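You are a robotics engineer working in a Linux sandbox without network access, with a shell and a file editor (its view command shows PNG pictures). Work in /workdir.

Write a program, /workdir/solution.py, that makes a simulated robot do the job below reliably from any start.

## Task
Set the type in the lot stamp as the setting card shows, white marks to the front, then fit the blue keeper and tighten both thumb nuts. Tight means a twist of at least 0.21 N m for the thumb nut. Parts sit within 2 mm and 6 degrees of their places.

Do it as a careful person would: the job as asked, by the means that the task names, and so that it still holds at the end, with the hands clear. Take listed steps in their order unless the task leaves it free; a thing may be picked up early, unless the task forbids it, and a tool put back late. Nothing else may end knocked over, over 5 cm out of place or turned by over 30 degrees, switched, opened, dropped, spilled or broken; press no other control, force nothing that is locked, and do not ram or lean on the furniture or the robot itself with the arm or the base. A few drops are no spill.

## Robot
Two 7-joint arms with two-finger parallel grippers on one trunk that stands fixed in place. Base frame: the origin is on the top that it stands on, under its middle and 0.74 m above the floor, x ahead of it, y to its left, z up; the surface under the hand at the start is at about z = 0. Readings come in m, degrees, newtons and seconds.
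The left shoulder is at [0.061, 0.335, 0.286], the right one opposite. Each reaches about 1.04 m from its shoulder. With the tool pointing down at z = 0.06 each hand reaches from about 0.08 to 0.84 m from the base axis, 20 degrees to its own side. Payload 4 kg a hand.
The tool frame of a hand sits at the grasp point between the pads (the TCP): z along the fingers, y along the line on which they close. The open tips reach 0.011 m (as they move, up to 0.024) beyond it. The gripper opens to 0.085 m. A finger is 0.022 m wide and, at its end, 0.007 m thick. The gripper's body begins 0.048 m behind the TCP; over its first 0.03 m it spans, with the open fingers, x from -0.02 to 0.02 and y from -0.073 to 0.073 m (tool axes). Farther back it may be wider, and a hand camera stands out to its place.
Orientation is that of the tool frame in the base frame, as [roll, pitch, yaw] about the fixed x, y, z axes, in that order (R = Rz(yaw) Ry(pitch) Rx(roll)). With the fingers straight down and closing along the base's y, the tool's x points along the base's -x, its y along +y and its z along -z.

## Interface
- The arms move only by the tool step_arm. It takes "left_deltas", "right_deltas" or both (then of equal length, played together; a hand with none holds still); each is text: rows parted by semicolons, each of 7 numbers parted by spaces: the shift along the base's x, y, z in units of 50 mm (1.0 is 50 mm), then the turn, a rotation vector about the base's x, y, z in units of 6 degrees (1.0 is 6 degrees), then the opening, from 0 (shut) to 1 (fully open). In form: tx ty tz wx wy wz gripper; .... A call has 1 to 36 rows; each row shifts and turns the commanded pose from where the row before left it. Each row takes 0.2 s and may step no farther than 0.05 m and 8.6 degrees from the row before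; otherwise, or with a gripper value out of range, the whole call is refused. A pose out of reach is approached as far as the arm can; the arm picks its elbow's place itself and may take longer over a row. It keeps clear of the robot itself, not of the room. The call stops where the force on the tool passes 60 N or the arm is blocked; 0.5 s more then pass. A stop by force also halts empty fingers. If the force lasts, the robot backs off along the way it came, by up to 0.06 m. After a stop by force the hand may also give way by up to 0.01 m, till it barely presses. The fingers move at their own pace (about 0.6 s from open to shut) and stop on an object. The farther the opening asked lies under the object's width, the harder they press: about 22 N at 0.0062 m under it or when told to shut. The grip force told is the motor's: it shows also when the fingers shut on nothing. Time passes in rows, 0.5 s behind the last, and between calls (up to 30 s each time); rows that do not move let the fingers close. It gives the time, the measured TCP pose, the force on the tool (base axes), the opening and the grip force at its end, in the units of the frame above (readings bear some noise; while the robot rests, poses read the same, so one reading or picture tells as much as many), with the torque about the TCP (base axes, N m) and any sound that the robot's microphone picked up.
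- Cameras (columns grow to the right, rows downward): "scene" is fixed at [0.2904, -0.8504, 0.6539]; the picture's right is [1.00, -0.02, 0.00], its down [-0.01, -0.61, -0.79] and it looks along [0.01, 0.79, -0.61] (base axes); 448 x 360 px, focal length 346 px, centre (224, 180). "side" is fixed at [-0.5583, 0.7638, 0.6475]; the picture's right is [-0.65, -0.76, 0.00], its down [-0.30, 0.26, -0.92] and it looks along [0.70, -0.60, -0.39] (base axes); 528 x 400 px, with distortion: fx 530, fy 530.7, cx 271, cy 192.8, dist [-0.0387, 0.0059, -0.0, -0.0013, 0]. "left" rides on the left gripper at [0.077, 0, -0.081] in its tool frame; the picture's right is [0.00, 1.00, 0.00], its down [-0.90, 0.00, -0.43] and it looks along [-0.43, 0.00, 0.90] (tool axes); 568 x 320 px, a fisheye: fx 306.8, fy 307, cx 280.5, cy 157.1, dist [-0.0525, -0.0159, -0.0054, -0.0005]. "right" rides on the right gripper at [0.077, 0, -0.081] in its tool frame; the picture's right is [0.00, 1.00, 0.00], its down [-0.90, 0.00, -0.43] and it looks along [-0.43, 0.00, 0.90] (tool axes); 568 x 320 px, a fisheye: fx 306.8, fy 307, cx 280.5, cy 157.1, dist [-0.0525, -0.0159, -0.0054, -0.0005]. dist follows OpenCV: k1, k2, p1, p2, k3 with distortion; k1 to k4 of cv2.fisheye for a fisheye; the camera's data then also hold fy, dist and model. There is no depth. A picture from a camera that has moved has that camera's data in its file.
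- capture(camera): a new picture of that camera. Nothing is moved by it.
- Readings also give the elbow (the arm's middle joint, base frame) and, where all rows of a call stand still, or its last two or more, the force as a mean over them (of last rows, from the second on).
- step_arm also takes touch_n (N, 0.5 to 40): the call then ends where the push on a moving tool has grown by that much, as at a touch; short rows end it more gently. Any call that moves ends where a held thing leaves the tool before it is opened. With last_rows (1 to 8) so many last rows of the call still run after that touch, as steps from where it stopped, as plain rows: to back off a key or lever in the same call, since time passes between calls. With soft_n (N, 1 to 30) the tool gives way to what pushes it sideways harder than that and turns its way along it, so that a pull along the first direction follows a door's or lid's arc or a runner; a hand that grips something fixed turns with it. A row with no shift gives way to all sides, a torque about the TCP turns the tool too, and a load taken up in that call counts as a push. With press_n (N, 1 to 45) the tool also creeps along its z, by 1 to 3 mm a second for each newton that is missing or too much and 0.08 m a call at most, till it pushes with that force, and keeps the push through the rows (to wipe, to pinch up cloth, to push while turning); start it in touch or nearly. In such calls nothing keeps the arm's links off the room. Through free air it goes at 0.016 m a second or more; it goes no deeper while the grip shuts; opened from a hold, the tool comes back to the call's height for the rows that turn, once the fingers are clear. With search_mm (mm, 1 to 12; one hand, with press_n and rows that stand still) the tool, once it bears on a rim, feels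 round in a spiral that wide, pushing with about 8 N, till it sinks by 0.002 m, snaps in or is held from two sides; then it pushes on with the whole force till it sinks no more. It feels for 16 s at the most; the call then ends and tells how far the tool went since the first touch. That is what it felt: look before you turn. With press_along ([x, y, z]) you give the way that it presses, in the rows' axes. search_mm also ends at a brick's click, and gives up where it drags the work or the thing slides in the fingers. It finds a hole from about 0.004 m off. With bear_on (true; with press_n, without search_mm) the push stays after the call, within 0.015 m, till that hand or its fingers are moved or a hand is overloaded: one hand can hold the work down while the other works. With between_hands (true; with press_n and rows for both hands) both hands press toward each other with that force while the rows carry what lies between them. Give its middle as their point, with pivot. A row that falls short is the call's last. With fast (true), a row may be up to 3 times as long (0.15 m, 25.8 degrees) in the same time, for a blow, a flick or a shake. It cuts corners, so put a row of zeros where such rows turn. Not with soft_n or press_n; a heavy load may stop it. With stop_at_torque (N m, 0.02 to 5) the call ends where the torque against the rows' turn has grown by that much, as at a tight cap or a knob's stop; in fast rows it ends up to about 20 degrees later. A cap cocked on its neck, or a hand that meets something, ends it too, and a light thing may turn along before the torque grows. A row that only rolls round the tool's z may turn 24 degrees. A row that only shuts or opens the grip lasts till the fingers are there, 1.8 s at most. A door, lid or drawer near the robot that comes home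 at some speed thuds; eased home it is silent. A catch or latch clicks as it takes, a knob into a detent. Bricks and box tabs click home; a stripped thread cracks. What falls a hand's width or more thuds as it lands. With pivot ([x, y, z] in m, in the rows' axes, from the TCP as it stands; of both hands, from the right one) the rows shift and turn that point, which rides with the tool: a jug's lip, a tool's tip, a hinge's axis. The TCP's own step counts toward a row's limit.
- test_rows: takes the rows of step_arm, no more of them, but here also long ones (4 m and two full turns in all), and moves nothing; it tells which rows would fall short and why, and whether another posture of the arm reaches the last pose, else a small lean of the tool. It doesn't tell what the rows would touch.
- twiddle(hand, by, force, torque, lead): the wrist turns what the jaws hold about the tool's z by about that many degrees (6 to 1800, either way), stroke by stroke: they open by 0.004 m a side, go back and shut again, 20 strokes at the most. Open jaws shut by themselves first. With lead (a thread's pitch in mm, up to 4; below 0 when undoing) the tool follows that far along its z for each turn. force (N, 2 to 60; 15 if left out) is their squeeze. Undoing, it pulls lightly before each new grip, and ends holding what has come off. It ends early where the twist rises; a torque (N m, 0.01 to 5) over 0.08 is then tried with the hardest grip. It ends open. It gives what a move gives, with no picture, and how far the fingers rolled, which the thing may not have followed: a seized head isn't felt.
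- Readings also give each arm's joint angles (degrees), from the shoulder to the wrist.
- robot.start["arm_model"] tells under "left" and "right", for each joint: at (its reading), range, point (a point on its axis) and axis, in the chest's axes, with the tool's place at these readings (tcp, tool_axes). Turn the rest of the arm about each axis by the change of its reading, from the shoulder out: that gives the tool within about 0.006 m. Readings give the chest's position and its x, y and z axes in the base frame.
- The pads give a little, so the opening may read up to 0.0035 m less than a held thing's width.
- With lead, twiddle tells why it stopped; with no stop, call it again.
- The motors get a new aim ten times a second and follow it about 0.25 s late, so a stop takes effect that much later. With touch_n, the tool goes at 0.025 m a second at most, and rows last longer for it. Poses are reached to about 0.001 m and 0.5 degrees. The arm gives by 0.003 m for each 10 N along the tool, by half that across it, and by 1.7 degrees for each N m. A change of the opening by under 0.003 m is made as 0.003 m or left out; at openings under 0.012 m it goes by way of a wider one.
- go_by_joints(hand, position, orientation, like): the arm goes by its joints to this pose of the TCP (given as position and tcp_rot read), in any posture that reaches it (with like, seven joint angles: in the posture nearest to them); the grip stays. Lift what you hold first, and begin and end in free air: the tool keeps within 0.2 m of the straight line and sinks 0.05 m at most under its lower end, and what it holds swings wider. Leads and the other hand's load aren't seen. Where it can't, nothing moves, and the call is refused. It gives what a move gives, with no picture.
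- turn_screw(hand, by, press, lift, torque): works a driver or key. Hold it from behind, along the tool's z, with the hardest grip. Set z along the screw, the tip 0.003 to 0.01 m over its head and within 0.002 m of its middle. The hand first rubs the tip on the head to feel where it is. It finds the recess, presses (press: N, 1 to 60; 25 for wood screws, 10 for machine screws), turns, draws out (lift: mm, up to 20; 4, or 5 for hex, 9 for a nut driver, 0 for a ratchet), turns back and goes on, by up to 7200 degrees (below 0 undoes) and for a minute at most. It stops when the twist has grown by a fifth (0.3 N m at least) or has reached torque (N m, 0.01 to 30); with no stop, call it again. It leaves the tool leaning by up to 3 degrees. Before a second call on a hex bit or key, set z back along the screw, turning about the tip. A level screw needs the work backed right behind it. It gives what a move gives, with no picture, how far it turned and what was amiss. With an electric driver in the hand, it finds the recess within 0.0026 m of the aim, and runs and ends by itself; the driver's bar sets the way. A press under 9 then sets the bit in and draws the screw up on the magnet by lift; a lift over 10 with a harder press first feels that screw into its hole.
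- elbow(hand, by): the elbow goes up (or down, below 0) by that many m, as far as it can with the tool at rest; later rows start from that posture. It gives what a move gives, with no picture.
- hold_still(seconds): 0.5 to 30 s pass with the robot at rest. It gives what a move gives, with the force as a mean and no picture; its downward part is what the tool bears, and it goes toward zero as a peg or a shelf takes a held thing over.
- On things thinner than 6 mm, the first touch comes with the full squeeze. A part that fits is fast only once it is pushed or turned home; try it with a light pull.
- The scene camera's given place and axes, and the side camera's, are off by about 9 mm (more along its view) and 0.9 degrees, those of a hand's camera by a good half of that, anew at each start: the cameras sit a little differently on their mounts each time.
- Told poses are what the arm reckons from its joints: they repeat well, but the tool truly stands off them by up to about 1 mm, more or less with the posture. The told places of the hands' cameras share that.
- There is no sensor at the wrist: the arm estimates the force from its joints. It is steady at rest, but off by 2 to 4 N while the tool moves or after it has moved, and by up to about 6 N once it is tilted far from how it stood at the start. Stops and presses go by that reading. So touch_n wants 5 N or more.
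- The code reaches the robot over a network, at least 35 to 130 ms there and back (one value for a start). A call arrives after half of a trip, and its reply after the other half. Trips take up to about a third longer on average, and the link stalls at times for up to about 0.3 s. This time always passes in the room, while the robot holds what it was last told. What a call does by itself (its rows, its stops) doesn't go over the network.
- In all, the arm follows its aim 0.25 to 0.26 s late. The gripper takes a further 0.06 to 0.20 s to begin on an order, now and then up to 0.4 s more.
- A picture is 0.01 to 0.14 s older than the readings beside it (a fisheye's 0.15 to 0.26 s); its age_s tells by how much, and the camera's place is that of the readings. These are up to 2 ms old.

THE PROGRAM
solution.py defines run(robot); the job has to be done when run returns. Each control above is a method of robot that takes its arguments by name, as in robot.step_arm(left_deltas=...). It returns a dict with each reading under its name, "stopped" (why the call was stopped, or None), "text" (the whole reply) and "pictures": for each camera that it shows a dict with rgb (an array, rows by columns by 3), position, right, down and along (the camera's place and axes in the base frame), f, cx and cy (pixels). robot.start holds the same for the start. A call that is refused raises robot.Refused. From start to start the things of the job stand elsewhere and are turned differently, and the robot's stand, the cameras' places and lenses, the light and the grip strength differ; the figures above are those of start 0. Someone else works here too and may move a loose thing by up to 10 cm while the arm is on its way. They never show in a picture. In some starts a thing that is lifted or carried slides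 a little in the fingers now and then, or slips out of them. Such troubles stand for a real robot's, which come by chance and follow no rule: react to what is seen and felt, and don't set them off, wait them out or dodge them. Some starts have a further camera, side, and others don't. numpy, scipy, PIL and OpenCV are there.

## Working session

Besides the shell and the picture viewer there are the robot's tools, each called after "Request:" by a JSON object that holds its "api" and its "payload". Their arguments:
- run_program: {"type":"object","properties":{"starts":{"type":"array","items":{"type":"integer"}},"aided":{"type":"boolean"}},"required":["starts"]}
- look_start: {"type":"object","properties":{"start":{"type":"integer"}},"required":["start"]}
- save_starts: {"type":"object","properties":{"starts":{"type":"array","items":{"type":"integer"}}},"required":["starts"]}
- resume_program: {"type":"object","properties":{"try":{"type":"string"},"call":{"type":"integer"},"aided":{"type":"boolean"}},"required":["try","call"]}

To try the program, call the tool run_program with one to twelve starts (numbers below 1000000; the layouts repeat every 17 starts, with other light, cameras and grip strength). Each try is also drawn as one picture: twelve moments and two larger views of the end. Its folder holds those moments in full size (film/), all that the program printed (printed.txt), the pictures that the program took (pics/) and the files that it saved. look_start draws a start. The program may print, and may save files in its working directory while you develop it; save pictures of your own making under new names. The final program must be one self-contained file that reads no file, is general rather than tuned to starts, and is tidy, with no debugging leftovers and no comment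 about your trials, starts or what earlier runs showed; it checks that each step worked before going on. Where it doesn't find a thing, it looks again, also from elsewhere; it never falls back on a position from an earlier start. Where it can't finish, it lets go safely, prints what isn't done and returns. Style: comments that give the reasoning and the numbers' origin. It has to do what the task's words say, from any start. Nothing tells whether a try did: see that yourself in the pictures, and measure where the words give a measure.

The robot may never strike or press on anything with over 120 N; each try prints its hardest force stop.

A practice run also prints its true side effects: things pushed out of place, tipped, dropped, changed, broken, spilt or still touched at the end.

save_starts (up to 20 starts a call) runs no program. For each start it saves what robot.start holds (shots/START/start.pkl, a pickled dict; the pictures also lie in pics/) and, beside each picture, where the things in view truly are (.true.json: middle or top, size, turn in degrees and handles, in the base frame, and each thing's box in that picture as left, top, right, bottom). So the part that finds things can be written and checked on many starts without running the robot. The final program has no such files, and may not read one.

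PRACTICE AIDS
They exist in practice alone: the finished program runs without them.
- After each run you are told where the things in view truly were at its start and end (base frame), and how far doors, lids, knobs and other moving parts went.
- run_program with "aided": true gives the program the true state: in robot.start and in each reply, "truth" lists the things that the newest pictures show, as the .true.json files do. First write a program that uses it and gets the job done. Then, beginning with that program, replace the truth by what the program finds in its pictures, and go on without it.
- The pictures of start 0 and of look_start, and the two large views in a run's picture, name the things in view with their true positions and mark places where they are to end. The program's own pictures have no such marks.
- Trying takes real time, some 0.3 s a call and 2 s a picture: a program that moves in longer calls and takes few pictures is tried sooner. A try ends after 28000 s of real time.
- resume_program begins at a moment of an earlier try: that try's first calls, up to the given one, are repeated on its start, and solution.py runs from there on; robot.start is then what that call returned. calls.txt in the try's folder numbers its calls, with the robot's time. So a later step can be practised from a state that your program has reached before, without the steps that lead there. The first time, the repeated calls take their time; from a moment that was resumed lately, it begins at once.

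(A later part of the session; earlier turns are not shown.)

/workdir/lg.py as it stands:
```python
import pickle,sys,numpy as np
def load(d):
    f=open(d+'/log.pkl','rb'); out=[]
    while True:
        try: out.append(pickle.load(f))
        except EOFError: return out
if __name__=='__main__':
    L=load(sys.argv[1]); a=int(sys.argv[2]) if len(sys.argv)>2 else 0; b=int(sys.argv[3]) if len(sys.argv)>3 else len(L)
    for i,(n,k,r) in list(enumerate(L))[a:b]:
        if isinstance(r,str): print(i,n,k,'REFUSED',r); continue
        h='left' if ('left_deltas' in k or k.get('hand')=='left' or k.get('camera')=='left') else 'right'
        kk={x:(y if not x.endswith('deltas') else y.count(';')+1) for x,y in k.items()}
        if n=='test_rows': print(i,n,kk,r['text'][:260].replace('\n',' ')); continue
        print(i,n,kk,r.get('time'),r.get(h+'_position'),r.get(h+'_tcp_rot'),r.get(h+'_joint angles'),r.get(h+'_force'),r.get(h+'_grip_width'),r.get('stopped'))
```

```bash
cd /workdir && cat src/70_job.py
```

```text
# --------------------------------------------------------------------------
# Keeping track of the parts
# --------------------------------------------------------------------------

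def close_look(room, part, frame):
    """A picture of the place where a part would be at frame; None if there is no taking one."""
    sides = (FRONT, BACK) if part.shape is KEEPER else (RIGHT, FRONT, LEFT, BACK)
    return observe(room, carry(frame, part.shape.middle), 0.2, sides, (0, 15, -15))


def is_at(room, part, frame, view, within, **limits):
    """Whether a view shows the part within so much of a frame; if so, that is noted."""
    last, part.frame = part.frame, frame
    if view and confirm(room, part, view, **limits) and apart(part.frame, frame) < within:
        room.note(part, part.frame)
        return True
    part.frame = last
    return False


def fit_chase(room, frame, view, others=()):
    """The chase's frame by a view, and its support."""
    _, shape, inside = room.chase_looks(frame)
    # Its edges lie close together, so several short searches are safer than a long one.
    fits = [fit(shape, levelled(frame) @ shift(x, y), [view], loose(0.003, 0.003, yaw=1.5),
                (3, 2, 1.5), [*others, *inside])
            for x, y in itertools.product((0, -0.002, 0.002), repeat=2)]
    return max(fits, key=lambda result: result[1])


def locate_chase(room):
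    """From a close picture that has both its ends, which is given back; None if it does not
    show. A look from higher up comes in between if the chase has gone far."""
    strays = [thing for thing in room.things if thing.shape in COLOURS and thing not in room.fitted]
    for distance in (0.24, 0.44, 0.27):
        point = carry(room.chase.frame, (0, 0, CHASE_TOP))
        view = observe(room, point, distance, (FRONT, BACK), (-15, 0, 15))
        if view is None:
            continue
        outline, guesses = room.chase_looks(room.chase.frame)[0], chase_guesses(room, [view])
        guesses += [fit(outline, frame, [view], loose(0.01, 0.01, yaw=3), (10, 6))[0]
                    for frame in guesses]
        frame, support = max((fit_chase(room, guess, view, strays) for guess in guesses),
                             key=lambda result: result[1])
        if support > 0.5:
            room.move_chase(frame)
            if distance < 0.3:
                return view
    return None


def relocate(room, part):
    """Find a part that has been moved or dropped, searching outward from where it last was."""
    room.forget(part)
    room.overview, last, tried = [], pose(part.middle), []
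    shapes = (SPACER, NUT) if part.shape in (SPACER, NUT) else (part.shape,)

    def finder(views):
        # Two pictures are needed to tell how high a thing lies. On top of its like, a part does
        # not show from above, so the last place is a lead in any case.
        leads = [*sightings(room, views, part.shape), (0.15, last)] if len(views) > 1 else []
        leads = [(strength - 0.25 * apart(place, last), place) for strength, place in leads
                 if all(apart(place, other) > 0.012 for other in tried)]
        # A new picture costs less than a close look at a faint lead.
        for _, place in sorted(leads, key=lambda lead: -lead[0])[:2]:
            tried.append(place)
            found = study(room, shapes, place)
            if found and found.shape is part.shape:
                return found
        return None

    x, y, _ = carry(inverse(room.chase.frame), part.middle)
    stations = [(x - 0.05, y - 0.03), (x + 0.05, y + 0.03)]
    stations += sorted(STATIONS, key=lambda station: np.hypot(station[0] - x, station[1] - y))
    room.note(part, search(room, f"the {part.name} again", finder, stations).frame)
    part.tumbled, part.set_aside = part.shape is TYPE, False


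# --------------------------------------------------------------------------
# Taking and setting parts
# --------------------------------------------------------------------------

TOUCH = 6.0     # N; the force reading drifts by up to 4 N on the move
HOME = 10.0     # N with which a part is pushed to the end of its way
STUCK = 15.0    # N: a pull that no loose part needs
LEAD = 0.00125  # of the studs' M8 thread
# N m: a nut that has come down; the 0.21 asked for and a margin; what a strong grip can give.
SNUG, PROOF, FIRM = 0.15, 0.24, 0.35

# A part's final frame in the chase's, and the heights at which its underside meets the rim
# of its seat and at which it comes to rest there; a nut has its thread still to go from that.
Seat = collections.namedtuple("Seat", "name frame rim rest")
SEATS = ([Seat(f"pocket {number}", shift(x, 0, POCKET_FLOOR), CHASE_TOP, POCKET_FLOOR)
          for number, x in enumerate(POCKETS, 1)]
         + [Seat("the keeper", shift(z=BOSS_TOP), STUD_TOP, BOSS_TOP)]
         + [Seat(f"the {side} thumb nut", shift(x, 0, KEEPER_TOP), STUD_TOP, 0.062)
            for side, x in zip(("left", "right"), STUDS)])


def reach_round(move):
    """Bring the open jaws down round the part."""
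    arm, part, (grasp, width) = move.arm, move.part, move.grasp
    arm.grip = width + SLACK
    # A change of posture takes the hand high up, which is no place to risk a slip.
    crossings = arm.crossings(overhead(move.pick), overhead(move.place))
    arm.travel(overhead(move.pick), [move.pick], [[*way, move.place] for way in crossings])
    if not confirm(arm.room, part, arm.look()):
        arm.dead_ends.append(move.pick)
        raise Trouble(f"the {part.name} is not in its place")
    pick = part.frame @ grasp
    tips = carry(pick, [(x, 0, tip_reach(width)) for x in (-PAD_HALF, PAD_HALF)])
    arm.go([drawn_back(pick, part.shape.span(part.frame)[1] - tips[:, 2].min() + 0.006)])
    if arm.feel([pick], TOUCH, 0.003):
        arm.dead_ends.append(pick)
        raise Trouble(f"the fingers met something at the {part.name}")
    # Seen between the fingers, the part's place is free of the arm's own error.
    view = arm.look()
    confirm(arm.room, part, view, (3, 2, 1.5))
    part.face = face_of(view, part.frame)


def lift(move):
    """Grip the part that is between the jaws, and lift it clear."""
    arm, part, (grasp, width) = move.arm, move.part, move.grasp
    offset, spin = difference(inverse(grasp), inverse(arm.tool) @ part.frame)
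    arm.set_grip(0.0)
    # The pads' give makes the opening read up to 3.5 mm short.
    if not -0.0035 < arm.opening - width < 0.0018:
        arm.dead_ends.append(move.pick)
        raise Trouble(f"the fingers did not close on the {part.name}")
    # The jaws centre the part and square it to themselves; the rest stays as it was.
    arm.load, arm.hold = part, advance(inverse(grasp), offset * (1, 0, 1), spin * (0, 1, 0))
    arm.load_width, arm.load_origin = arm.opening, part.frame
    arm.room.forget(part)
    if arm.feel([drawn_back(arm.aim, 0.015)], STUCK, 0.004):
        raise Trouble(f"the {part.name} does not come free")
    check_grip(arm)
    arm.go([overhead(arm.aim)], stride=0.015)
    check_grip(arm)


def check_grip(arm):
    # The nut's knurl alone makes a difference of 1.2 mm.
    if abs(arm.opening - arm.load_width) > 0.0015:
        raise Trouble(f"the {arm.load.name} has slipped")


def sight_load(arm, view):
    """Measure where the held part sits in the fingers."""
    room, part = arm.room, arm.load
    check_grip(arm)
    expected, others = view.tool @ arm.hold, [room.chase, *room.fitted]
    if part.shape is TYPE:
        # Between dark pads and over its own shadow, its edges are too faint to go by.
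        frame, score = follow_face(part.face, expected, view)
    else:
        pads = view.tool @ shift(z=tip_reach(arm.opening) - 0.005)
        frame, support = fit(part.shape, expected, [view], loose(0.001, 0.0005, 0, 0, 0.5, 0.5),
                             (3, 2, 1.5), others, pads)
        # As with type, what looks like a marked shift along the pads may be a slide downward.
        if apart(frame, expected) > 0.001 or support < 0.6:
            slid, merit = max((fit(part.shape, shift(z=-slide) @ expected, [view],
                                   loose(0.0001, 0.0005, 0.002, 0, 1, 0.5), (3, 2, 1.5), others,
                                   pads) for slide in np.arange(0, 0.011, 0.002)),
                              key=lambda result: result[1])
            if merit > support - 0.05 and slid[2, 3] < expected[2, 3] - 0.001:
                frame = slid
        score = likeness(part, frame, [view], others)
    if score < 0.5 or lean(frame) > 6:
        raise Trouble(f"the {part.name} has shifted in the fingers")
    arm.hold = inverse(view.tool) @ frame


def sight_seat(arm, view, seat):
    """Measure the chase in the picture that shows the held part too: that takes out the arm's
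    own error. Under the keeper too little of it shows, and a nut has only its stud to go by."""
    room, part = arm.room, arm.load
    if part.shape is NUT:
        offset = find_stud(view, room.chase.frame @ levelled(seat.frame))
        frame = None if offset is None else pose(offset) @ room.chase.frame
    elif part.shape is KEEPER:
        frame = room.chase.frame
    else:
        held = Thing(part.shape, view.tool @ arm.hold)
        frame, support = fit_chase(room, room.chase.frame, view, [held])
        frame = frame if support > 0.4 else None
    if frame is None:
        raise Trouble("the chase is not in its place")
    room.move_chase(frame)


def wiggle(arm, radius):
    """Press lightly while going out to a small circle, twice round it and back in."""
    count = np.arange(25)
    size = np.minimum(1, np.minimum(count / 8, (24 - count) / 3))
    angle = count * np.pi / 4
    # The hand also turns to and fro, by what moves the keeper's holes half that far.
    path = np.column_stack([np.cos(angle), np.sin(angle), np.zeros((25, 3)),
                            np.sin(0.6 * angle) / (2 * STUDS[1])]) * radius * size[:, None]
    arm.play([*np.diff(path, axis=0), *np.zeros((4, 6))], press_n=8, press_along=[0, 0, -1])


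def insert(move, seat):
    """Bring the held part down into its seat."""
    arm, part, room = move.arm, move.part, move.arm.room
    final = inverse(room.chase.frame) @ move.goal

    def target(level):
        return room.chase.frame @ at_height(final, level) @ inverse(arm.hold)

    def is_in():
        check_grip(arm)
        return (arm.tool @ arm.hold)[2, 3] - room.chase.frame[2, 3] < (seat.rim + seat.rest) / 2

    arm.travel(overhead(move.place), [move.place])
    view = arm.look()
    sight_load(arm, view)
    sight_seat(arm, view, seat)
    for radius in (0.0014, 0.0028):
        arm.go([target(seat.rim + 0.004)], stride=0.01)
        view = arm.look()
        sight_load(arm, view)
        if part.shape is not NUT:    # which now hides its stud
            sight_seat(arm, view, seat)
        arm.feel([target(seat.rim + 0.002), target(seat.rest - 0.005)], HOME)
        if is_in():
            return
        wiggle(arm, radius)
        if is_in():
            arm.feel([shift(z=-0.012) @ arm.tool], HOME)
            return
    raise Trouble(f"the {part.name} does not go into its place")


def let_go(arm, frame):
    arm.room.note(arm.load, frame)
    arm.load = None


def release(arm, frame):
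    """Open the jaws and draw them up off the part, which should then rest at frame."""
    let_go(arm, frame)
    arm.set_grip(min(arm.load_width + SLACK + 0.002, FULL_OPENING))
    arm.go([drawn_back(arm.aim, 0.03)], stride=0.008)


def put_down(arm, goal):
    """Put the held part on the bench. It may hang lower in the fingers than is known, by up
    to the 25 mm that the pads cover, so it is carried that much higher and lowered by feel."""
    place = goal @ inverse(arm.hold)
    arm.go([drawn_back(arm.aim, max(LOW + 0.025 - arm.aim[2, 3], 0))], stride=0.015)
    arm.travel(drawn_back(overhead(place), 0.025), [place])
    arm.go([drawn_back(place, 0.025)], stride=0.015)
    arm.feel([drawn_back(place, -0.004)], TOUCH)
    release(arm, goal)


def sight_nut(room, nut, view):
    """Find how far down its stud a nut is; tells whether it is on the stud at all. One view
    cannot tell height from a shift, but turning the nut has centred the jaws on it."""
    others = room.around(nut)
    frame, support = max((fit(NUT, levelled(view.tool, z), [view], loose(0.0005, 0.0005, 0.003),
                              (3, 2, 1.5), others) for z in KEEPER_TOP + np.arange(-2, 6) * 0.002),
                         key=lambda result: result[1])
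    if support < 0.5 or likeness(nut, frame, [view], others) < 0.5:
        return False
    nut.frame = at_height(nut.frame, max(frame[2, 3], room.chase.frame[2, 3] + KEEPER_TOP))
    return True


def twist(arm, nut, degrees, torque):
    """Turn the nut that is between the jaws; tells whether it resisted with that torque."""
    stopped = arm.call("twiddle", by=degrees, lead=1000 * LEAD, torque=torque)["stopped"]
    arm.grip = arm.opening
    if stopped and "torque" not in stopped:
        raise Trouble(f"the nut could not be turned: {stopped}")
    if not sight_nut(arm.room, nut, arm.look()):
        raise Trouble("the nut is not on its stud")
    # The hand follows the lead even if the pads slip, so it is brought back to the nut's height.
    grip_level = (nut.frame @ setting_grasps(NUT)[0].tool)[2, 3]
    arm.go([pointing_down(at_height(arm.aim, grip_level)[:3, 3], arm.aim)], stride=0.003)
    return bool(stopped)


def tighten(arm, nut):
    """Run the nut that is between the jaws down its stud, and make it tight."""
    def to_go():
        return nut.frame[2, 3] - arm.room.chase.frame[2, 3] - KEEPER_TOP

    # A call has time for about 900 degrees.
    if not any(twist(arm, nut, min(360 * to_go() / LEAD + 240, 900), SNUG) for _ in range(8)):
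        raise Trouble("the nut does not come down")
    if to_go() > 0.0025:
        raise Trouble("the nut binds before it is down")
    # The torque's reading chatters, so it must stop the turn twice. A weak grip slips on the
    # knurl before that, yet each stroke adds a little; then a lesser torque is the proof.
    firm = 0
    for _ in range(6):
        firm += twist(arm, nut, 60, FIRM)
        if firm == 2:
            break
    if not firm and not any(twist(arm, nut, 60, PROOF) for _ in range(3)):
        raise Trouble("the nut does not get tight")
    arm.go([drawn_back(arm.aim, 0.03)], stride=0.008)


def free_hand(arm):
    """Put down whatever the hand still holds, and get clear of the bench."""
    room, part = arm.room, arm.load
    if part is not None:
        part.frame = arm.tool @ arm.hold
        # Jaws that have lost their hold take a moment to shut.
        arm.load = None
        arm.set_grip(0.0)
        arm.load = part if arm.opening > 0.006 else None
    if arm.load is None:
        if arm.grip == 0:
            arm.set_grip(min(arm.opening + SLACK, FULL_OPENING))
    elif norm((part.frame - arm.load_origin)[:3, 3]) < 0.02:
        # It has barely left its place, and goes back there.
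        arm.feel([drawn_back(arm.aim, -0.02)], TOUCH)
        release(arm, arm.load_origin)
    else:
        arm.go([overhead(arm.aim, 0)], stride=0.01, strict=False)
        part.frame = arm.tool @ arm.hold
        grasp = Grasp(inverse(arm.hold), arm.opening)
        # An upright part is stood on the bench; any other gets back the attitude that it had.
        stance = on_bench(part.shape, np.eye(4) if lean(part.frame) < 10 else arm.load_origin)
        move = cheapest([Move(arm, part, grasp, spot @ stance, rank / 20)
                         for rank, spot in enumerate(free_spots(room, part))])
        if move is None:
            raise Trouble(f"there is no place to put the {part.name} down")
        put_down(arm, move.goal)
    arm.go([overhead(arm.aim, 0)], stride=0.01, strict=False)


# --------------------------------------------------------------------------
# The job
# --------------------------------------------------------------------------

def next_move(room, part, seat):
    """The best move towards its seat for a part, and whether it leads straight there."""
    goal, ready = room.chase.frame @ seat.frame, lean(part.frame) < 10 and not part.tumbled
    direct = direct_move(room, part, goal) if ready else None
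    move = direct or detour(room, part, goal)
    if move is None:
        # Ways that have failed get another chance.
        for arm in room.arms:
            arm.dead_ends = []
        raise Trouble(f"there is no way to take the {part.name}")
    return move, direct is not None


def advance_part(room, part, seat):
    """Make one move with a part; tells whether it is then fitted."""
    if part.shape is KEEPER:
        locate_chase(room)
    if part.tumbled and lean(part.frame) < 10:
        views = []
        find_front(room, part, views)
        if views and resemblance(part.glyph, part.frame, views) < 0.5:
            relocate(room, part)
    move, direct = next_move(room, part, seat)
    arm, on_stud = move.arm, direct and part.shape is NUT and apart(part.frame, move.goal) < 0.006
    reach_round(move)
    if on_stud:
        tighten(arm, part)
        return True
    lift(move)
    if not direct:
        put_down(arm, move.goal)
        part.set_aside = True
        return False
    insert(move, seat)
    if part.shape is NUT:
        let_go(arm, room.chase.frame @ at_height(seat.frame, seat.rest))
        tighten(arm, part)
        return True
    release(arm, room.chase.frame @ seat.frame)
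    if not confirm(room, part, arm.look(), (3, 2, 1.5), loose(0.0005, 0.0005, yaw=0.5)):
        raise Trouble(f"the {part.name} is not in its seat")
    return True


def is_seated(room, part, seat):
    """Whether a new picture shows the part in its seat, or a nut anywhere on its thread."""
    view = close_look(room, part, room.chase.frame @ seat.frame)
    if view is None:
        return False
    # From one posture of the arm to another, things seem to shift by up to 3 mm. So the chase
    # is measured in the same picture, unless the keeper may be hiding it.
    if part.shape is KEEPER:
        return is_at(room, part, room.chase.frame @ seat.frame, view, 0.005)
    frame, support = fit_chase(room, room.chase.frame, view,
                               [Thing(part.shape, room.chase.frame @ seat.frame)])
    room.move_chase(frame if support > 0.4 else room.chase.frame)
    heights, rise = ((0.002, 0.006), 0.004) if part.shape is NUT else ((0,), 0)
    return any(is_at(room, part, shift(z=z) @ room.chase.frame @ seat.frame, view, 0.002,
                     spread=loose(0.0007, 0.0007, rise, yaw=1)) for z in heights)


def recover(room, part, seat, origin):
    """After a failure: free the hand and find the part; tells whether it is then fitted."""
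    for _ in range(2):
        # A part that has slipped once may well fall while it is being put down.
        try:
            free_hand(room.worker)
            break
        except Trouble as trouble:
            print(f"While freeing the hand: {trouble}.")
    else:
        raise Trouble("the hand cannot be freed")
    locate_chase(room)
    if apart(part.frame, room.chase.frame @ seat.frame) < 0.03 and is_seated(room, part, seat):
        return part.shape is not NUT    # which has still to be tightened
    # A part that stood upright may still do so; any other pose is better found afresh.
    last = part.frame if part in room.things else origin
    if (apart(part.frame, last) > 0.03 or lean(last) > 10
            or not is_at(room, part, last, close_look(room, part, last), 0.01, least=0.65)):
        relocate(room, part)
    return False


def install(room, part, seat):
    """Get a part into its seat, by way of the bench if it needs a new grasp."""
    for arm in room.arms:
        arm.dead_ends = []
    # A part that falls over takes three moves to set, and may fall again in any of them.
    for _ in range(30):
        origin = part.frame
        try:
            fitted = advance_part(room, part, seat)
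        except Trouble as trouble:
            print(f"Trying again for {seat.name}: {trouble}.")
            fitted = recover(room, part, seat, origin)
        if fitted:
            room.fitted[part] = seat.frame
            room.move_chase(room.chase.frame)
            return
    raise Trouble(f"the {part.name} could not be fitted")


def check_row(room):
    """Every piece must show its sign, and its white mark must be to the front."""
    def is_right(part):
        return likeness(part, part.frame, views, [room.chase]) > 0.4 and (
            part.shape is SPACER or marking(part.frame, views, [room.chase]) > 0)

    views = [locate_chase(room)]
    if views[0] is None:
        raise Trouble("cannot find the chase again")
    for part, seat in zip(room.fitted, SEATS):
        if not is_right(part):
            views += filter(None, [observe(room, part.middle, 0.17, (FRONT,), (-25, -12, 0))])
            if not is_right(part):
                raise Trouble(f"{seat.name} does not show what the card asks for")


def run(robot):
    room = Room(robot)
    try:
        for part, seat in zip(survey(room), SEATS):
            if part.shape is KEEPER:
                check_row(room)
            install(room, part, seat)
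        print("The stamp is set, the keeper is on and both nuts are tight.")
    except Trouble as trouble:
        left = ", ".join(seat.name for seat in SEATS[len(room.fitted):])
        print(f"Stopped, because {trouble}. Not done: {left}.")
    for arm in room.arms:
        try:
            free_hand(arm)
            arm.go([at_height(arm.aim, max(arm.aim[2, 3], 0.18))], strict=False)
        except Trouble as trouble:
            print(f"The {arm.name} hand is not clear: {trouble}.")
```

```bash
cd /workdir && cat data.py && cat t43.py && cat ed.py && cat dev/trace.py dev/stress.py && ls runs | tail -20
```

```text
import lg,lay,numpy as np,cv2
from sol import *
class R: 
    class Refused(Exception): pass
def views(d):
    L=lg.load(d); r=R(); r.start=L[0][2]; room=Room(r); out=[]; arms={a.name:a for a in room.arms}; T={}
    for i,(n,k,rep) in enumerate(L):
        if n=='tag':
            if k['tag']: out[-1].tag=k['tag']
            continue
        if isinstance(rep,str): continue
        if n=='capture':
            a=arms[k['camera']]; v=View(rep['pictures'][a.name],a,a.opening); v.tag='first'; v.truth=rep.get('truth'); v.call=i; out.append(v)
        elif n!='test_rows': room.readings.update(rep)
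    return room,out
def montage(ims,out,cols,sc=1,flip=True):
    ims=[cv2.resize(np.ascontiguousarray(np.clip(i,0,255).astype(np.uint8)[::(-1 if flip else 1),::(-1 if flip else 1)]),None,fx=sc,fy=sc,interpolation=cv2.INTER_CUBIC) for i in ims]
    ims=[np.dstack([i]*3) if i.ndim==2 else i for i in ims]
    H=max(i.shape[0] for i in ims);W=max(i.shape[1] for i in ims); ims=[np.pad(i,((0,H-i.shape[0]),(0,W-i.shape[1]),(0,0))) for i in ims]
    while len(ims)%cols: ims.append(ims[0]*0)
    cv2.imwrite(out,np.vstack([np.hstack(ims[i:i+cols]) for i in range(0,len(ims),cols)])[...,::-1])
def draw(v,things,sc=3,col=(255,0,255),img=None):
    im=cv2.resize(v.rgb,None,fx=sc,fy=sc,interpolation=cv2.INTER_CUBIC) if img is None else img
    for t in things:
        P=carry(t.frame,t.shape.points); P=P[~t.hides(v.eye,P,-.0001)]
        for p in v.project(P): cv2.circle(im,tuple(int(x) for x in np.round((p+.5)*sc-.5)),1,col,-1)
    return im
def crop(v,im,P,half,sc=3):
    c=np.round((v.project(np.array(P,float))+.5)*sc).astype(int); h=half*sc; im=np.pad(im,((h,h),(h,h),(0,0))); c=np.clip(c,0,[568*sc,320*sc])
    return im[c[1]:c[1]+2*h,c[0]:c[0]+2*h]
def calibrated(n,run='010',show=False):
    room,V=views(f'runs/{run}_start{n}'); T=lay.truths(n); C=lay.chase_of(T)
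    a=[v for v in V if v.tag=='cal'][0].arm; W=[v for v in V if v.arm is a and v.tag in('cal','survey')]
    F,sup=calibrate(a,C,W); a.mount_doubt=.002
    if show: print(n,a.name,len(W),'sup %.2f'%sup,'chase',(inverse(C)@F)[:3,3].round(4)*1000,round(heading(inverse(C)@F),2),'mount',(a.mount_error[:3,3]*1000).round(1),np.degrees(difference(np.eye(4),a.mount_error)[1]).round(2))
    room.chase=Thing(CHASE,F); return room,V,T,F
def cal(run):
    """views of a full-job run with the cameras calibrated on the true chase"""
    room,V=views('runs/'+run); n=int(run.split('start')[1])%17; T=lay.truths(n); C=lay.chase_of(T); F=C
    for a in room.arms[::1 if n!=10 else -1]:
        P=carry(C,(0,0,.03)); W=[v for v in V if v.arm is a and v.opening>.08 and v.call<260 and v.sees(carry(C,[(x,0,.03) for x in(-.1,0,.1)])).sum()>=2 and norm(v.eye-P)<.48][:8]
        if len(W)>=3:
            F,sup=calibrate(a,C,W,[]); a.mount_doubt=.0012
            for v in V:
                if v.arm is a: v.clear=v.clear_pixels()
    room.chase=Thing(CHASE,F); return room,V,F
def at(V,c): return min(V,key=lambda v:abs(v.call-c))
import functools
@functools.cache
def recal(run):
    """views of a full-job run, with the cameras calibrated as in the run"""
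    room,V=views('runs/'+run); n=int(run.split('start')[1])%17; C=lay.chase_of(lay.truths(n)); F=None
    for l in open(f'runs/{run}/trace.txt'):
        if ' calibrate ' not in l: continue
        c,name,k=int(l.split('#')[1].split()[0]),l.split()[3],int(l.split('n=')[1].split()[0])
        a=[x for x in room.arms if x.name==name][0]; W=[v for v in V if v.arm is a and v.call<=c+1][-k:]
        G,sup=calibrate(a,C,W); a.mount_doubt=.0012; F=G if F is None else F
    for v in V: v.clear=v.clear_pixels()
    room.chase=Thing(CHASE,F); return room,V,F
import lg,sys,numpy as np,cv2,pickle
from data import montage
# crops of captures by call number, round a true thing
def stream(run):
    f=open('runs/%s/log.pkl'%run,'rb'); n=-1
    while True:
        try: name,k,r=pickle.load(f)
        except EOFError: return
        if not isinstance(r,str): n+=1
        yield n,name,k,r
if __name__=='__main__':
  run,calls,what=sys.argv[1],eval(sys.argv[2]),sys.argv[3]; near=np.array(eval(sys.argv[4])); ims=[]
  for n,name,k,r in stream(run):
    if name=='capture' and any(abs(n-c)<=1 for c in calls):
        T=[t for t in r['truth'] if what in t['name']]; t=min(T,key=lambda t:np.linalg.norm(np.array(t['centre'])-near)); print(n,t['centre'],t['yaw'],t['tilt'])
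        from sol import camera_pose,carry,inverse
        p=r['pictures'][k['camera']]; l=carry(inverse(camera_pose(p)),t['centre']); rad=np.hypot(*l[:2]); a=np.arctan2(rad,l[2]); px=np.array([p['cx'],p['cy']])+p['f']*l[:2]/rad*a*(1-.05*a*a)
        h=int(.025*307/np.linalg.norm(l))+8
        ims.append(cv2.resize(cv2.getRectSubPix(np.asarray(p['rgb']),(2*h,2*h),tuple(px)),(260,260),interpolation=cv2.INTER_CUBIC))
    if n>max(calls)+1: break
  montage(ims,'m.png',6,1)
def sub(path,a,b,n=1):
    s=open(path).read(); assert s.count(a)>=1,(path,a); open(path,'w').write(s.replace(a,b) if n==0 else s.replace(a,b,n))
def cut(path,a,b,new):
    s=open(path).read(); i=s.index(a); j=len(s) if b is None else s.index(b,i+1); open(path,'w').write(s[:i]+new+s[j:])
G,V,A,R,S,P,J=['src/'+x+'.py' for x in('10_geometry','20_vision','30_arm','40_room','50_survey','60_grasp','70_job')]

import time as _time
_R=[None]
def _t(): return '%6.1f #%d'%(_R[0].readings['time'],_R[0].robot.n)
def _c(F):
    F=inverse(_R[0].chase.frame)@F; return '(%.1f %.1f %.1f|%.1f %.1f)'%(*(F[:3,3]*1000),heading(F),lean(F))
def _six(F): return '(%.1f %.1f %.1f|%.1f %.1f %.1f)'%(*(F[:3,3]*1000),*np.degrees(difference(np.eye(4),F)[1]))
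def _nm(s): return [k for k,v in globals().items() if v is s and k.isupper()][0]
_F=open('trace.txt','w')
def _p(*a): print(*a,file=_F,flush=True)
_print=print
def print(*a,**k):
    _print(*a,**k)
    if 'file' not in k and _R[0]: _p(_t(),'>>>',*a)
def _wrap(name,show,owner=None):
    f=getattr(owner,name) if owner else globals()[name]
    def g(*a,**k):
        try: r=f(*a,**k)
        except Trouble as e: _p(_t(),name,'TROUBLE',e); raise
        s=show(r,*a,**k)
        if s is not None: _p(_t(),name,s)
        return r
    if owner: setattr(owner,name,g)
    else: globals()[name]=g
_L={}
def _keep(key,i=None):
    def show(r,*a,**k): _L.setdefault(key,[]).append(r if i is None else r[i]); del _L[key][:-4]
    return show
def _last(key): v=_L.pop(key,[]); return key+' '+' '.join('%.2f'%x for x in v)
_wrap('fit',_keep('sup',1)); _wrap('likeness',_keep('like'))
_wrap('find_chase',lambda r,room:(room.chase.frame[:2,3].round(3),round(heading(room.chase.frame))))
_wrap('calibrate',lambda r,arm,c,v,*o:'%s n=%d sup %.2f %s'%(arm.name,len(v),r[1],(arm.mount_error[:3,3]*1000).round(1)))
_wrap('recognise',lambda r,sh,p,v,*a:(_L.clear(),'%s n=%d cov %.2f sup %.2f %s'%(_nm(r[0].shape),len(v),r[1],r[2],_c(r[0].frame)) if r[0] else 'None')[1])
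_wrap('sightings',lambda r,room,v,sh:'n=%d '%len(v)+' '.join('%.2f(%.0f %.0f %.0f)'%(s,*(inverse(room.chase.frame)@p)[:3,3]*1000) for s,p in r[:5]) if room.fitted or len(v)!=4 or not any(t.shape in(SPACER,NUT) for t in room.things) else None)
_wrap('find_stud',lambda r,v,top:'None' if r is None else (r@top[:3,:3]*1000).round(1))
_wrap('look_down',lambda r,room,p,*a:carry(inverse(room.chase.frame),p).round(2))
_wrap('find_keeper',lambda r,*a:_c(r))
_wrap('confirm',lambda r,room,p,*a,**k:'%s %s %s %s'%(r,_c(p.frame),_last('sup'),_last('like')))
_wrap('sight_load',lambda r,arm,*a:'%s hold %s %s %s'%(_c(arm.tool@arm.hold),_six(DOWN@arm.hold),_last('sup'),_last('like')))
_wrap('sight_seat',lambda r,arm,*a:'%s chase %s'%(_last('sup'),(*(_R[0].chase.frame[:2,3]*1000).round(1).tolist(),round(float(heading(_R[0].chase.frame)),2))))
_wrap('lift',lambda r,move:'hold %s w %.1f'%(_six(DOWN@move.arm.hold),move.arm.opening*1000))
_wrap('locate_chase',lambda r,room:'%s %s'%(_last('sup'),(*(_R[0].chase.frame[:2,3]*1000).round(1).tolist(),round(float(heading(_R[0].chase.frame)),2))))
_wrap('next_move',lambda r,room,part,seat:'== %s %s %s %d/%d %s'%(seat.name,part.name,r[0].arm.name,round(slant(r[0].pick)),round(slant(r[0].place)),'' if r[1] else 'DETOUR') if _R[0].fitted or seat is SEATS[0] or not r[1] or r[0].arm is not room.worker else None)
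_wrap('insert',lambda r,move,seat:'%s F %s'%(_c(move.arm.tool@move.arm.hold),move.arm.reading('force')))
_wrap('wiggle',lambda r,arm,R:'%s %s'%(R,_c(arm.tool@arm.hold)))
for _n in('reach_round','put_down','tighten','free_hand','relocate','install','recover','is_seated'): _wrap(_n,lambda r,*a,_n=_n,**k:None if _n in('reach_round','install') else r or '')
_wrap('call',lambda r,arm,c,**k:'%s %s %s %s'%(arm.name,c,(round(float(k["by"])),k["torque"],r.get('fingers rolled'),arm.reading('position')) if c=='twiddle' else '',r['stopped'] or ''),Arm)
_lsa=linear_sum_assignment
def linear_sum_assignment(S,maximize):
    a,b=_lsa(S,maximize=maximize); tot=S[a,b].sum(); m=[]
    for i,j in zip(a,b):
        S2=S.copy(); S2[i,j]=-9; x,y=_lsa(S2,maximize=True); m.append(tot-S2[x,y].sum())
    _p(_t(),'scores',S[a,b].round(2),'margins',np.round(m,2)); return a,b
_Room=Room
def Room(robot):
    _R[0]=_Room(_Log(robot)); return _R[0]
def _seat_name(p):
    x,y=carry(inverse(_R[0].chase.frame),p.frame[:3,3])[:2]
    try: return ('KPR??'[round((x-.216)/.042)] if x>0 else ('12345' if y<-.03 else '7CFGJ')[round((x+.384)/.042)])
    except IndexError: return '?'
_wrap('survey',lambda r,room:''.join('_' if p.shape is SPACER else _seat_name(p)+('' if p.frame[:3,0]@room.chase.frame[:3,0]>0 else '!') for p in r[:12]))
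_wrap('find_front',lambda r,room,p,v:'%s %.2f %s'%(_c(p.frame),marking(p.frame,v,room.around(p)),p.tumbled) if room.fitted or p.tumbled or marking(p.frame,v,room.around(p))<.09 or p.frame[:3,0]@room.chase.frame[:3,0]<0 else None)
_wrap('follow_face',_keep('like',1))
_wrap('sight_nut',lambda r,room,nut,v:'%s %s %s %s'%(r,_c(nut.frame),_last('sup'),_last('like')))
_wrap('check_row',lambda r,room:' '.join(_M))
_M=[]
_wrap('marking',lambda r,f,v,o:_M.append('%.2f'%r) if len(_R[0].fitted)==12 else None)
# dev only: let go of the load now and then, in the middle of a move
_rng=np.random.default_rng(); _plan={}; _play=Arm.play; _lift=lift
RATE={TYPE:.25,SPACER:.35,NUT:.45,KEEPER:.45}
def lift(move):
    _plan.clear()
    if _rng.random()<RATE[move.part.shape]: _plan['rows']=int(_rng.uniform(2,32))
    return _lift(move)
def _stress(self,steps,**k):
    if self.load is not None and 'rows' in _plan and np.any(steps):
        n=_plan['rows']
        if n>=len(steps): _plan['rows']-=len(steps)
        else:
            _plan.clear(); r=_play(self,steps[:n],**k) if n else None
            if r: return r
            part=self.load; self.load=None; self.grip=self.opening+.006; _p(_t(),'DROP at',_c(self.tool@self.hold))
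            _play(self,(list(steps[n:n+2])+[np.zeros(6)]*3)[:4]); self.grip=0; self.load=part
            raise Trouble(f"the {part.name} has slipped out of the fingers")
    return _play(self,steps,**k)
Arm.play=_stress
037_start29
037_start30
037_start31
037_start32
038_start31
039_start23
039_start25
039_start26
039_start27
039_start29
040_start19
040_start21
040_start22
040_start24
040_start30
040_start32
041_start0
041_start19
041_start21
041_start22
```

```bash
cd /workdir && grep -n "" runs/041_start22/trace.txt | tail -120 | cut -c1-220 | head -130
```

```text
1068:8118.0 #2527 sight_nut True (122.7 -1.5 54.0|-0.9 0.0) sup 0.40 0.40 0.33 0.32 like 1.00
1069:8139.2 #2529 call right twiddle (240, 0.15, 240.0, [0.3729, -0.252, 0.0855]) 
1070:8140.3 #2531 sight_nut True (122.7 -1.5 54.0|-0.9 0.0) sup 0.23 0.26 0.18 0.16 like 0.98
1071:8141.2 #2532 tighten TROUBLE the nut does not come down
1072:8141.2 #2532 >>> Trying again for the right thumb nut: the nut does not come down.
1073:8142.6 #2533 free_hand 
1074:8156.6 #2538 locate_chase sup 0.97 0.97 0.97 0.97 (374.8, -129.6, -90.58)
1075:8169.2 #2543 confirm True (122.4 -1.2 50.4|0.0 0.0) sup 0.92 0.92 0.54 0.86 like 0.99
1076:8169.2 #2543 is_seated True
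1077:8169.2 #2543 recover 
1078:8169.2 #2543 next_move == the right thumb nut thumb nut right 0/0 
1079:8172.5 #2547 confirm True (122.5 -1.3 50.4|0.0 0.0) sup 0.88 like 1.00
1080:8176.2 #2551 confirm True (122.4 -1.4 50.4|-0.0 0.0) sup 0.82 like 1.00
1081:8226.9 #2552 call right twiddle (-789, 0.15, -789.0, [0.3726, -0.2519, 0.0826]) 
1082:8228.0 #2554 sight_nut True (122.4 -1.4 54.0|-0.0 0.0) sup 0.33 0.33 0.32 0.14 like 1.00
1083:8239.7 #2556 call right twiddle (240, 0.15, 240.0, [0.3724, -0.2518, 0.085]) 
1084:8240.9 #2558 sight_nut True (122.4 -1.4 54.0|-0.0 0.0) sup 0.16 0.25 0.30 0.35 like 1.00
1085:8261.9 #2560 call right twiddle (240, 0.15, 240.0, [0.3723, -0.2517, 0.0851]) 
1086:8263.1 #2562 sight_nut True (122.4 -1.4 54.0|-0.0 0.0) sup 0.21 0.30 0.26 0.25 like 1.00
1087:8283.7 #2564 call right twiddle (240, 0.15, 240.0, [0.3726, -0.2522, 0.0851]) 
1088:8284.9 #2566 sight_nut True (122.4 -1.4 54.0|-0.0 0.0) sup 0.26 0.35 0.32 0.19 like 1.00
1089:8314.4 #2568 call right twiddle (240, 0.15, 240.0, [0.3727, -0.2521, 0.0853]) 
1090:8315.6 #2570 sight_nut True (122.4 -1.4 54.0|-0.0 0.0) sup 0.37 0.35 0.32 0.21 like 0.98
1091:8336.7 #2572 call right twiddle (240, 0.15, 240.0, [0.3724, -0.2521, 0.085]) 
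1092:8337.8 #2574 sight_nut True (122.4 -1.4 54.0|-0.0 0.0) sup 0.26 0.32 0.26 0.21 like 1.00
1093:8358.4 #2576 call right twiddle (240, 0.15, 240.0, [0.373, -0.2518, 0.0854]) 
1094:8359.6 #2578 sight_nut True (122.4 -1.4 54.0|-0.0 0.0) sup 0.26 0.28 0.26 0.12 like 1.00
1095:8389.8 #2580 call right twiddle (240, 0.15, 240.0, [0.3723, -0.2514, 0.0851]) 
1096:8390.9 #2582 sight_nut True (122.4 -1.4 54.0|-0.0 0.0) sup 0.19 0.33 0.33 0.40 like 1.00
1097:8391.8 #2583 tighten TROUBLE the nut does not come down
1098:8391.8 #2583 >>> Trying again for the right thumb nut: the nut does not come down.
1099:8393.1 #2584 free_hand 
1100:8404.7 #2589 locate_chase sup 0.97 0.97 0.97 0.97 (374.8, -129.6, -90.56)
1101:8417.4 #2594 confirm True (122.2 -1.0 51.3|0.0 0.0) sup 0.92 0.92 0.47 0.91 like 1.00
1102:8417.4 #2594 is_seated True
1103:8417.4 #2594 recover 
1104:8417.4 #2594 next_move == the right thumb nut thumb nut right 0/0 
1105:8420.6 #2598 confirm True (122.3 -1.0 51.3|0.0 0.0) sup 0.82 like 1.00
1106:8424.3 #2602 confirm True (122.4 -1.0 51.3|-1.4 0.0) sup 0.70 like 1.00
1107:8460.1 #2603 call right twiddle (-526, 0.15, -526.0, [0.3722, -0.2522, 0.0829]) 
1108:8461.3 #2605 sight_nut True (122.4 -1.0 54.0|-1.4 0.0) sup 0.28 0.35 0.28 0.23 like 1.00
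1109:8472.7 #2607 call right twiddle (240, 0.15, 240.0, [0.3725, -0.2522, 0.0849]) 
1110:8473.9 #2609 sight_nut True (122.4 -1.0 54.0|-1.4 0.0) sup 0.18 0.25 0.32 0.19 like 0.99
1111:8504.2 #2611 call right twiddle (240, 0.15, 240.0, [0.3731, -0.2525, 0.0867]) 
1112:8505.4 #2613 sight_nut True (122.4 -1.0 54.0|-1.4 0.0) sup 0.35 0.21 0.30 0.35 like 1.00
1113:8526.5 #2615 call right twiddle (240, 0.15, 240.0, [0.3733, -0.2526, 0.0853]) 
1114:8527.6 #2617 sight_nut True (122.4 -1.0 54.0|-1.4 0.0) sup 0.33 0.39 0.39 0.40 like 1.00
1115:8548.7 #2619 call right twiddle (240, 0.15, 240.0, [0.3724, -0.2529, 0.0855]) 
1116:8549.9 #2621 sight_nut True (122.4 -1.0 54.0|-1.4 0.0) sup 0.32 0.33 0.32 0.18 like 0.99
1117:8579.9 #2623 call right twiddle (240, 0.15, 240.0, [0.3727, -0.2528, 0.0852]) 
1118:8581.1 #2625 sight_nut True (122.4 -1.0 54.0|-1.4 0.0) sup 0.30 0.28 0.28 0.28 like 1.00
1119:8602.5 #2627 call right twiddle (240, 0.15, 240.0, [0.3726, -0.2527, 0.0849]) 
1120:8603.6 #2629 sight_nut True (122.4 -1.0 54.0|-1.4 0.0) sup 0.32 0.42 0.33 0.37 like 1.00
1121:8624.7 #2631 call right twiddle (240, 0.15, 240.0, [0.3725, -0.2532, 0.0853]) 
1122:8625.9 #2633 sight_nut True (122.4 -1.0 54.0|-1.4 0.0) sup 0.32 0.33 0.30 0.19 like 0.98
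1123:8626.8 #2634 tighten TROUBLE the nut does not come down
1124:8626.8 #2634 >>> Trying again for the right thumb nut: the nut does not come down.
1125:8628.1 #2635 free_hand 
1126:8642.5 #2640 locate_chase sup 0.99 0.99 0.99 0.99 (374.5, -129.5, -90.59)
1127:8655.3 #2645 confirm True (122.7 -0.3 49.9|0.0 0.0) sup 0.92 0.92 0.52 0.90 like 1.00
1128:8655.3 #2645 is_seated True
1129:8655.3 #2645 recover 
1130:8655.3 #2645 next_move == the right thumb nut thumb nut right 0/0 
1131:8658.5 #2649 confirm True (122.3 -0.0 49.9|-0.0 0.0) sup 0.88 like 1.00
1132:8662.3 #2653 confirm True (122.6 -0.4 49.9|-0.0 0.0) sup 0.84 like 1.00
1133:8725.4 #2654 call right twiddle (-930, 0.15, -930.0, [0.3732, -0.2523, 0.0822]) 
1134:8726.5 #2656 sight_nut True (122.6 -0.4 54.0|-0.0 0.0) sup 0.33 0.33 0.32 0.32 like 1.00
1135:8738.2 #2658 call right twiddle (240, 0.15, 240.0, [0.3729, -0.2515, 0.0854]) 
1136:8739.4 #2660 sight_nut True (122.6 -0.4 54.0|-0.0 0.0) sup 0.28 0.32 0.30 0.30 like 1.00
1137:8760.7 #2662 call right twiddle (240, 0.15, 240.0, [0.3725, -0.2511, 0.0848]) 
1138:8761.9 #2664 sight_nut True (122.6 -0.4 54.0|-0.0 0.0) sup 0.30 0.30 0.33 0.16 like 0.98
1139:8791.5 #2666 call right twiddle (240, 0.15, 240.0, [0.373, -0.2516, 0.0844]) 
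1140:8792.7 #2668 sight_nut True (122.6 -0.4 54.0|-0.0 0.0) sup 0.37 0.32 0.30 0.28 like 1.00
1141:8813.8 #2670 call right twiddle (240, 0.15, 240.0, [0.3721, -0.2517, 0.0851]) 
1142:8814.9 #2672 sight_nut True (122.6 -0.4 54.0|-0.0 0.0) sup 0.37 0.44 0.28 0.28 like 1.00
1143:8836.0 #2674 call right twiddle (240, 0.15, 240.0, [0.3721, -0.2524, 0.0849]) 
1144:8837.2 #2676 sight_nut True (122.6 -0.4 54.0|-0.0 0.0) sup 0.28 0.30 0.26 0.25 like 0.98
1145:8867.1 #2678 call right twiddle (240, 0.15, 240.0, [0.3728, -0.2522, 0.0843]) 
1146:8868.3 #2680 sight_nut True (122.6 -0.4 54.0|-0.0 0.0) sup 0.39 0.37 0.30 0.23 like 1.00
1147:8889.6 #2682 call right twiddle (240, 0.15, 240.0, [0.3724, -0.2515, 0.0857]) 
1148:8890.8 #2684 sight_nut True (122.6 -0.4 54.0|-0.0 0.0) sup 0.26 0.39 0.33 0.32 like 1.00
1149:8891.7 #2685 tighten TROUBLE the nut does not come down
1150:8891.7 #2685 >>> Trying again for the right thumb nut: the nut does not come down.
1151:8893.0 #2686 free_hand 
1152:8905.2 #2691 locate_chase sup 0.99 0.99 0.99 0.99 (374.4, -129.8, -90.57)
1153:8917.8 #2696 confirm True (122.5 -1.1 50.2|0.0 0.0) sup 0.92 0.91 0.63 0.90 like 0.99
1154:8917.8 #2696 is_seated True
1155:8917.8 #2696 recover 
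1156:8917.8 #2696 next_move == the right thumb nut thumb nut right 0/0 
1157:8921.0 #2700 confirm True (122.5 -1.2 50.2|-0.0 0.0) sup 0.90 like 1.00
1158:8924.8 #2704 confirm True (122.6 -1.2 50.2|-0.0 0.0) sup 0.80 like 1.00
1159:8986.5 #2705 call right twiddle (-858, 0.15, -858.0, [0.3733, -0.2519, 0.0827]) 
1160:8987.6 #2707 sight_nut True (122.6 -1.2 54.0|-0.0 0.0) sup 0.19 0.37 0.30 0.23 like 1.00
1161:8999.4 #2709 call right twiddle (240, 0.15, 240.0, [0.3729, -0.2528, 0.0846]) 
1162:9000.5 #2711 sight_nut True (122.6 -1.2 54.0|-0.0 0.0) sup 0.16 0.32 0.28 0.21 like 0.95
1163:9031.1 #2713 call right twiddle (240, 0.15, 240.0, [0.3729, -0.2521, 0.0853]) 
1164:9032.2 #2715 sight_nut True (122.6 -1.2 54.0|-0.0 0.0) sup 0.37 0.39 0.40 0.33 like 1.00
1165:9053.3 #2717 call right twiddle (240, 0.15, 240.0, [0.3721, -0.2524, 0.0854]) 
1166:9054.5 #2719 sight_nut True (122.6 -1.2 54.0|-0.0 0.0) sup 0.19 0.37 0.32 0.23 like 1.00
1167:9074.8 #2721 call right twiddle (240, 0.15, 240.0, [0.3723, -0.2524, 0.085]) 
1168:9075.9 #2723 sight_nut True (122.6 -1.2 54.0|-0.0 0.0) sup 0.32 0.32 0.16 0.21 like 0.98
1169:9106.1 #2725 call right twiddle (240, 0.15, 240.0, [0.3724, -0.2531, 0.0851]) 
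1170:9107.3 #2727 sight_nut True (122.6 -1.2 54.0|-0.0 0.0) sup 0.23 0.32 0.37 0.33 like 1.00
1171:9128.4 #2729 call right twiddle (240, 0.15, 240.0, [0.3731, -0.2525, 0.0854]) 
1172:9129.5 #2731 sight_nut True (122.6 -1.2 54.0|-0.0 0.0) sup 0.30 0.39 0.33 0.23 like 1.00
1173:9149.8 #2733 call right twiddle (240, 0.15, 240.0, [0.3724, -0.2525, 0.0842]) 
1174:9151.0 #2735 sight_nut True (122.6 -1.2 54.0|-0.0 0.0) sup 0.25 0.23 0.18 0.21 like 0.99
1175:9151.9 #2736 tighten TROUBLE the nut does not come down
1176:9151.9 #2736 >>> Trying again for the right thumb nut: the nut does not come down.
1177:9153.2 #2737 free_hand 
1178:9155.1 #2738 call right elbow  
1179:9173.0 #2742 call right go_by_joints  
1180:9176.8 #2746 locate_chase sup 1.00 1.00 1.00 1.00 (374.5, -129.6, -90.57)
1181:9189.5 #2751 confirm True (122.7 -0.2 49.9|0.0 0.0) sup 0.93 0.93 0.64 0.90 like 1.00
1182:9189.5 #2751 is_seated True
1183:9189.5 #2751 recover 
1184:9189.5 #2751 install TROUBLE the thumb nut could not be fitted
1185:9189.5 #2751 >>> Stopped, because the thumb nut could not be fitted. Not done: the right thumb nut.
1186:9190.5 #2752 free_hand 
1187:9192.0 #2754 free_hand 
```

```bash
cd /workdir && grep -n "DROP" runs/041_start22/trace.txt | tail -5; awk -F'#' '{split($2,a," "); if (a[1]>=1270 && a[1]<=1420) print}' runs/041_start22/trace.txt | cut -c1-200
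```

```text
334:1709.8 #992 DROP at (-38.7 -115.2 85.4|160.9 0.3)
365:1842.4 #1072 DROP at (-29.2 -66.7 102.5|-99.1 0.2)
423:2288.3 #1220 DROP at (138.0 -0.2 94.0|7.5 0.1)
441:2389.9 #1269 DROP at (143.3 -17.9 21.6|83.5 89.9)
460:2496.8 #1320 DROP at (142.0 -18.7 124.1|81.6 89.9)
2391.3 #1270 lift TROUBLE the thumb nut has slipped out of the fingers
2391.3 #1270 >>> Trying again for the right thumb nut: the thumb nut has slipped out of the fingers.
2397.3 #1274 free_hand 
2408.9 #1279 locate_chase sup 0.98 0.98 0.98 0.98 (375.9, -129.8, -90.04)
2421.5 #1284 confirm False (122.0 0.0 56.0|-0.0 0.0) sup 0.92 0.92 0.50 0.23 like 
2421.5 #1284 confirm False (122.0 0.0 60.0|-0.0 0.0) sup 0.12 like 
2421.5 #1284 is_seated 
2434.0 #1290 look_down [ 0.1  -0.05  0.  ]
2440.8 #1293 call right go_by_joints  
2445.0 #1297 look_down [0.2  0.01 0.  ]
2445.0 #1297 sightings n=2 0.49(150 -20 35)
2468.4 #1307 recognise NUT n=2 cov 0.73 sup 0.91 (141.4 -18.4 14.0|81.1 90.0)
2468.4 #1307 relocate 
2468.4 #1307 recover 
2468.4 #1307 next_move == the right thumb nut thumb nut right 30/60 DETOUR
2486.1 #1312 confirm True (141.4 -18.2 14.0|81.7 90.0) sup 0.82 like 0.86
2491.5 #1316 confirm True (142.0 -19.3 14.0|82.5 90.0) sup 0.82 like 0.92
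2496.0 #1319 lift hold (-11.7 -0.0 -23.0|46.6 46.6 81.0) w 26.8
2496.8 #1320 DROP at (142.0 -18.7 124.1|81.6 89.9)
2498.2 #1321 put_down TROUBLE the thumb nut has slipped out of the fingers
2498.2 #1321 >>> Trying again for the right thumb nut: the thumb nut has slipped out of the fingers.
2501.8 #1324 free_hand 
2513.4 #1329 locate_chase sup 0.98 0.99 0.99 0.99 (375.7, -129.7, -89.9)
2526.0 #1334 confirm False (122.0 0.0 56.0|-0.0 0.0) sup 0.91 0.91 0.63 0.19 like 
2526.0 #1334 confirm False (122.0 0.0 60.0|-0.0 0.0) sup 0.23 like 
2526.0 #1334 is_seated 
2538.6 #1340 look_down [ 0.1  -0.05  0.  ]
2541.8 #1344 look_down [0.2  0.01 0.  ]
2541.8 #1344 sightings n=2 0.42(180 -20 35)
2566.1 #1355 recognise NUT n=2 cov 0.90 sup 0.89 (183.7 -23.0 -5.2|-27.2 1.4)
2575.4 #1359 recognise NUT n=3 cov 0.88 sup 0.87 (184.0 -23.0 -4.5|28.6 1.0)
2575.4 #1359 relocate 
2575.4 #1359 recover 
2575.4 #1359 next_move == the right thumb nut thumb nut right 1/0 
2584.4 #1363 confirm True (184.3 -22.6 -4.5|28.6 1.0) sup 0.79 like 0.99
2588.8 #1367 confirm True (184.8 -23.6 -4.5|28.6 1.0) sup 0.60 like 0.95
2593.3 #1370 lift hold (-0.4 -0.0 -31.9|-0.0 0.0 -90.0) w 27.6
2599.5 #1374 sight_load (121.6 -0.5 93.3|-89.8 0.1) hold (0.0 -0.4 -31.9|-0.0 0.0 -90.0) sup 0.72 like 1.00
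2599.5 #1374 find_stud [-0.5 -0.5  0. ]
2599.5 #1374 sight_seat sup  chase (374.8, -129.2, -89.98)
2601.9 #1377 sight_load (122.1 0.4 69.7|-89.8 0.2) hold (0.1 -0.4 -31.9|-0.1 0.1 -90.0) sup 0.70 like 1.00
2603.9 #1378 insert (122.2 0.4 56.7|-89.8 0.1) F [1.6, 1.4, 1.1]
2626.1 #1379 call right twiddle (900, 0.15, 120.0, [0.3754, -0.2521, 0.0907]) the grip shut on nothing
2626.1 #1379 tighten TROUBLE the nut could not be turned: the grip shut on nothing
2626.1 #1379 >>> Trying again for the right thumb nut: the nut could not be turned: the grip shut on nothing.
2627.9 #1380 free_hand 
2637.7 #1385 locate_chase sup 0.99 0.99 1.00 0.99 (375.9, -129.8, -90.02)
2651.1 #1391 confirm True (122.5 -1.1 50.4|0.0 0.0) sup 0.91 0.91 0.64 0.94 like 1.00
2651.1 #1391 is_seated True
2651.1 #1391 recover 
2651.1 #1391 next_move == the right thumb nut thumb nut right 0/0 
2654.3 #1395 confirm True (122.6 -1.1 50.4|0.0 0.0) sup 0.86 like 1.00
2658.1 #1399 confirm True (122.6 -1.5 50.4|-0.5 0.0) sup 0.84 like 1.00
2709.4 #1400 call right twiddle (-800, 0.15, -800.0, [0.3756, -0.2521, 0.0824]) 
2710.5 #1402 sight_nut True (122.6 -1.5 54.0|-0.5 0.0) sup 0.30 0.33 0.26 0.16 like 0.99
2722.0 #1404 call right twiddle (240, 0.15, 240.0, [0.3751, -0.2504, 0.085]) 
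2723.2 #1406 sight_nut True (122.6 -1.5 54.0|-0.5 0.0) sup 0.39 0.37 0.37 0.37 like 0.99
2744.3 #1408 call right twiddle (240, 0.15, 240.0, [0.3746, -0.2519, 0.085]) 
2745.5 #1410 sight_nut True (122.6 -1.5 54.0|-0.5 0.0) sup 0.26 0.39 0.37 0.23 like 1.00
2766.1 #1412 call right twiddle (240, 0.15, 240.0, [0.3747, -0.252, 0.0852]) 
2767.2 #1414 sight_nut True (122.6 -1.5 54.0|-0.5 0.0) sup 0.26 0.25 0.28 0.26 like 0.97
2797.5 #1416 call right twiddle (240, 0.15, 240.0, [0.3746, -0.2522, 0.085]) 
2798.6 #1418 sight_nut True (122.6 -1.5 54.0|-0.5 0.0) sup 0.33 0.37 0.33 0.39 like 1.00
2819.7 #1420 call right twiddle (240, 0.15, 240.0, [0.3748, -0.2526, 0.0849]) 
```

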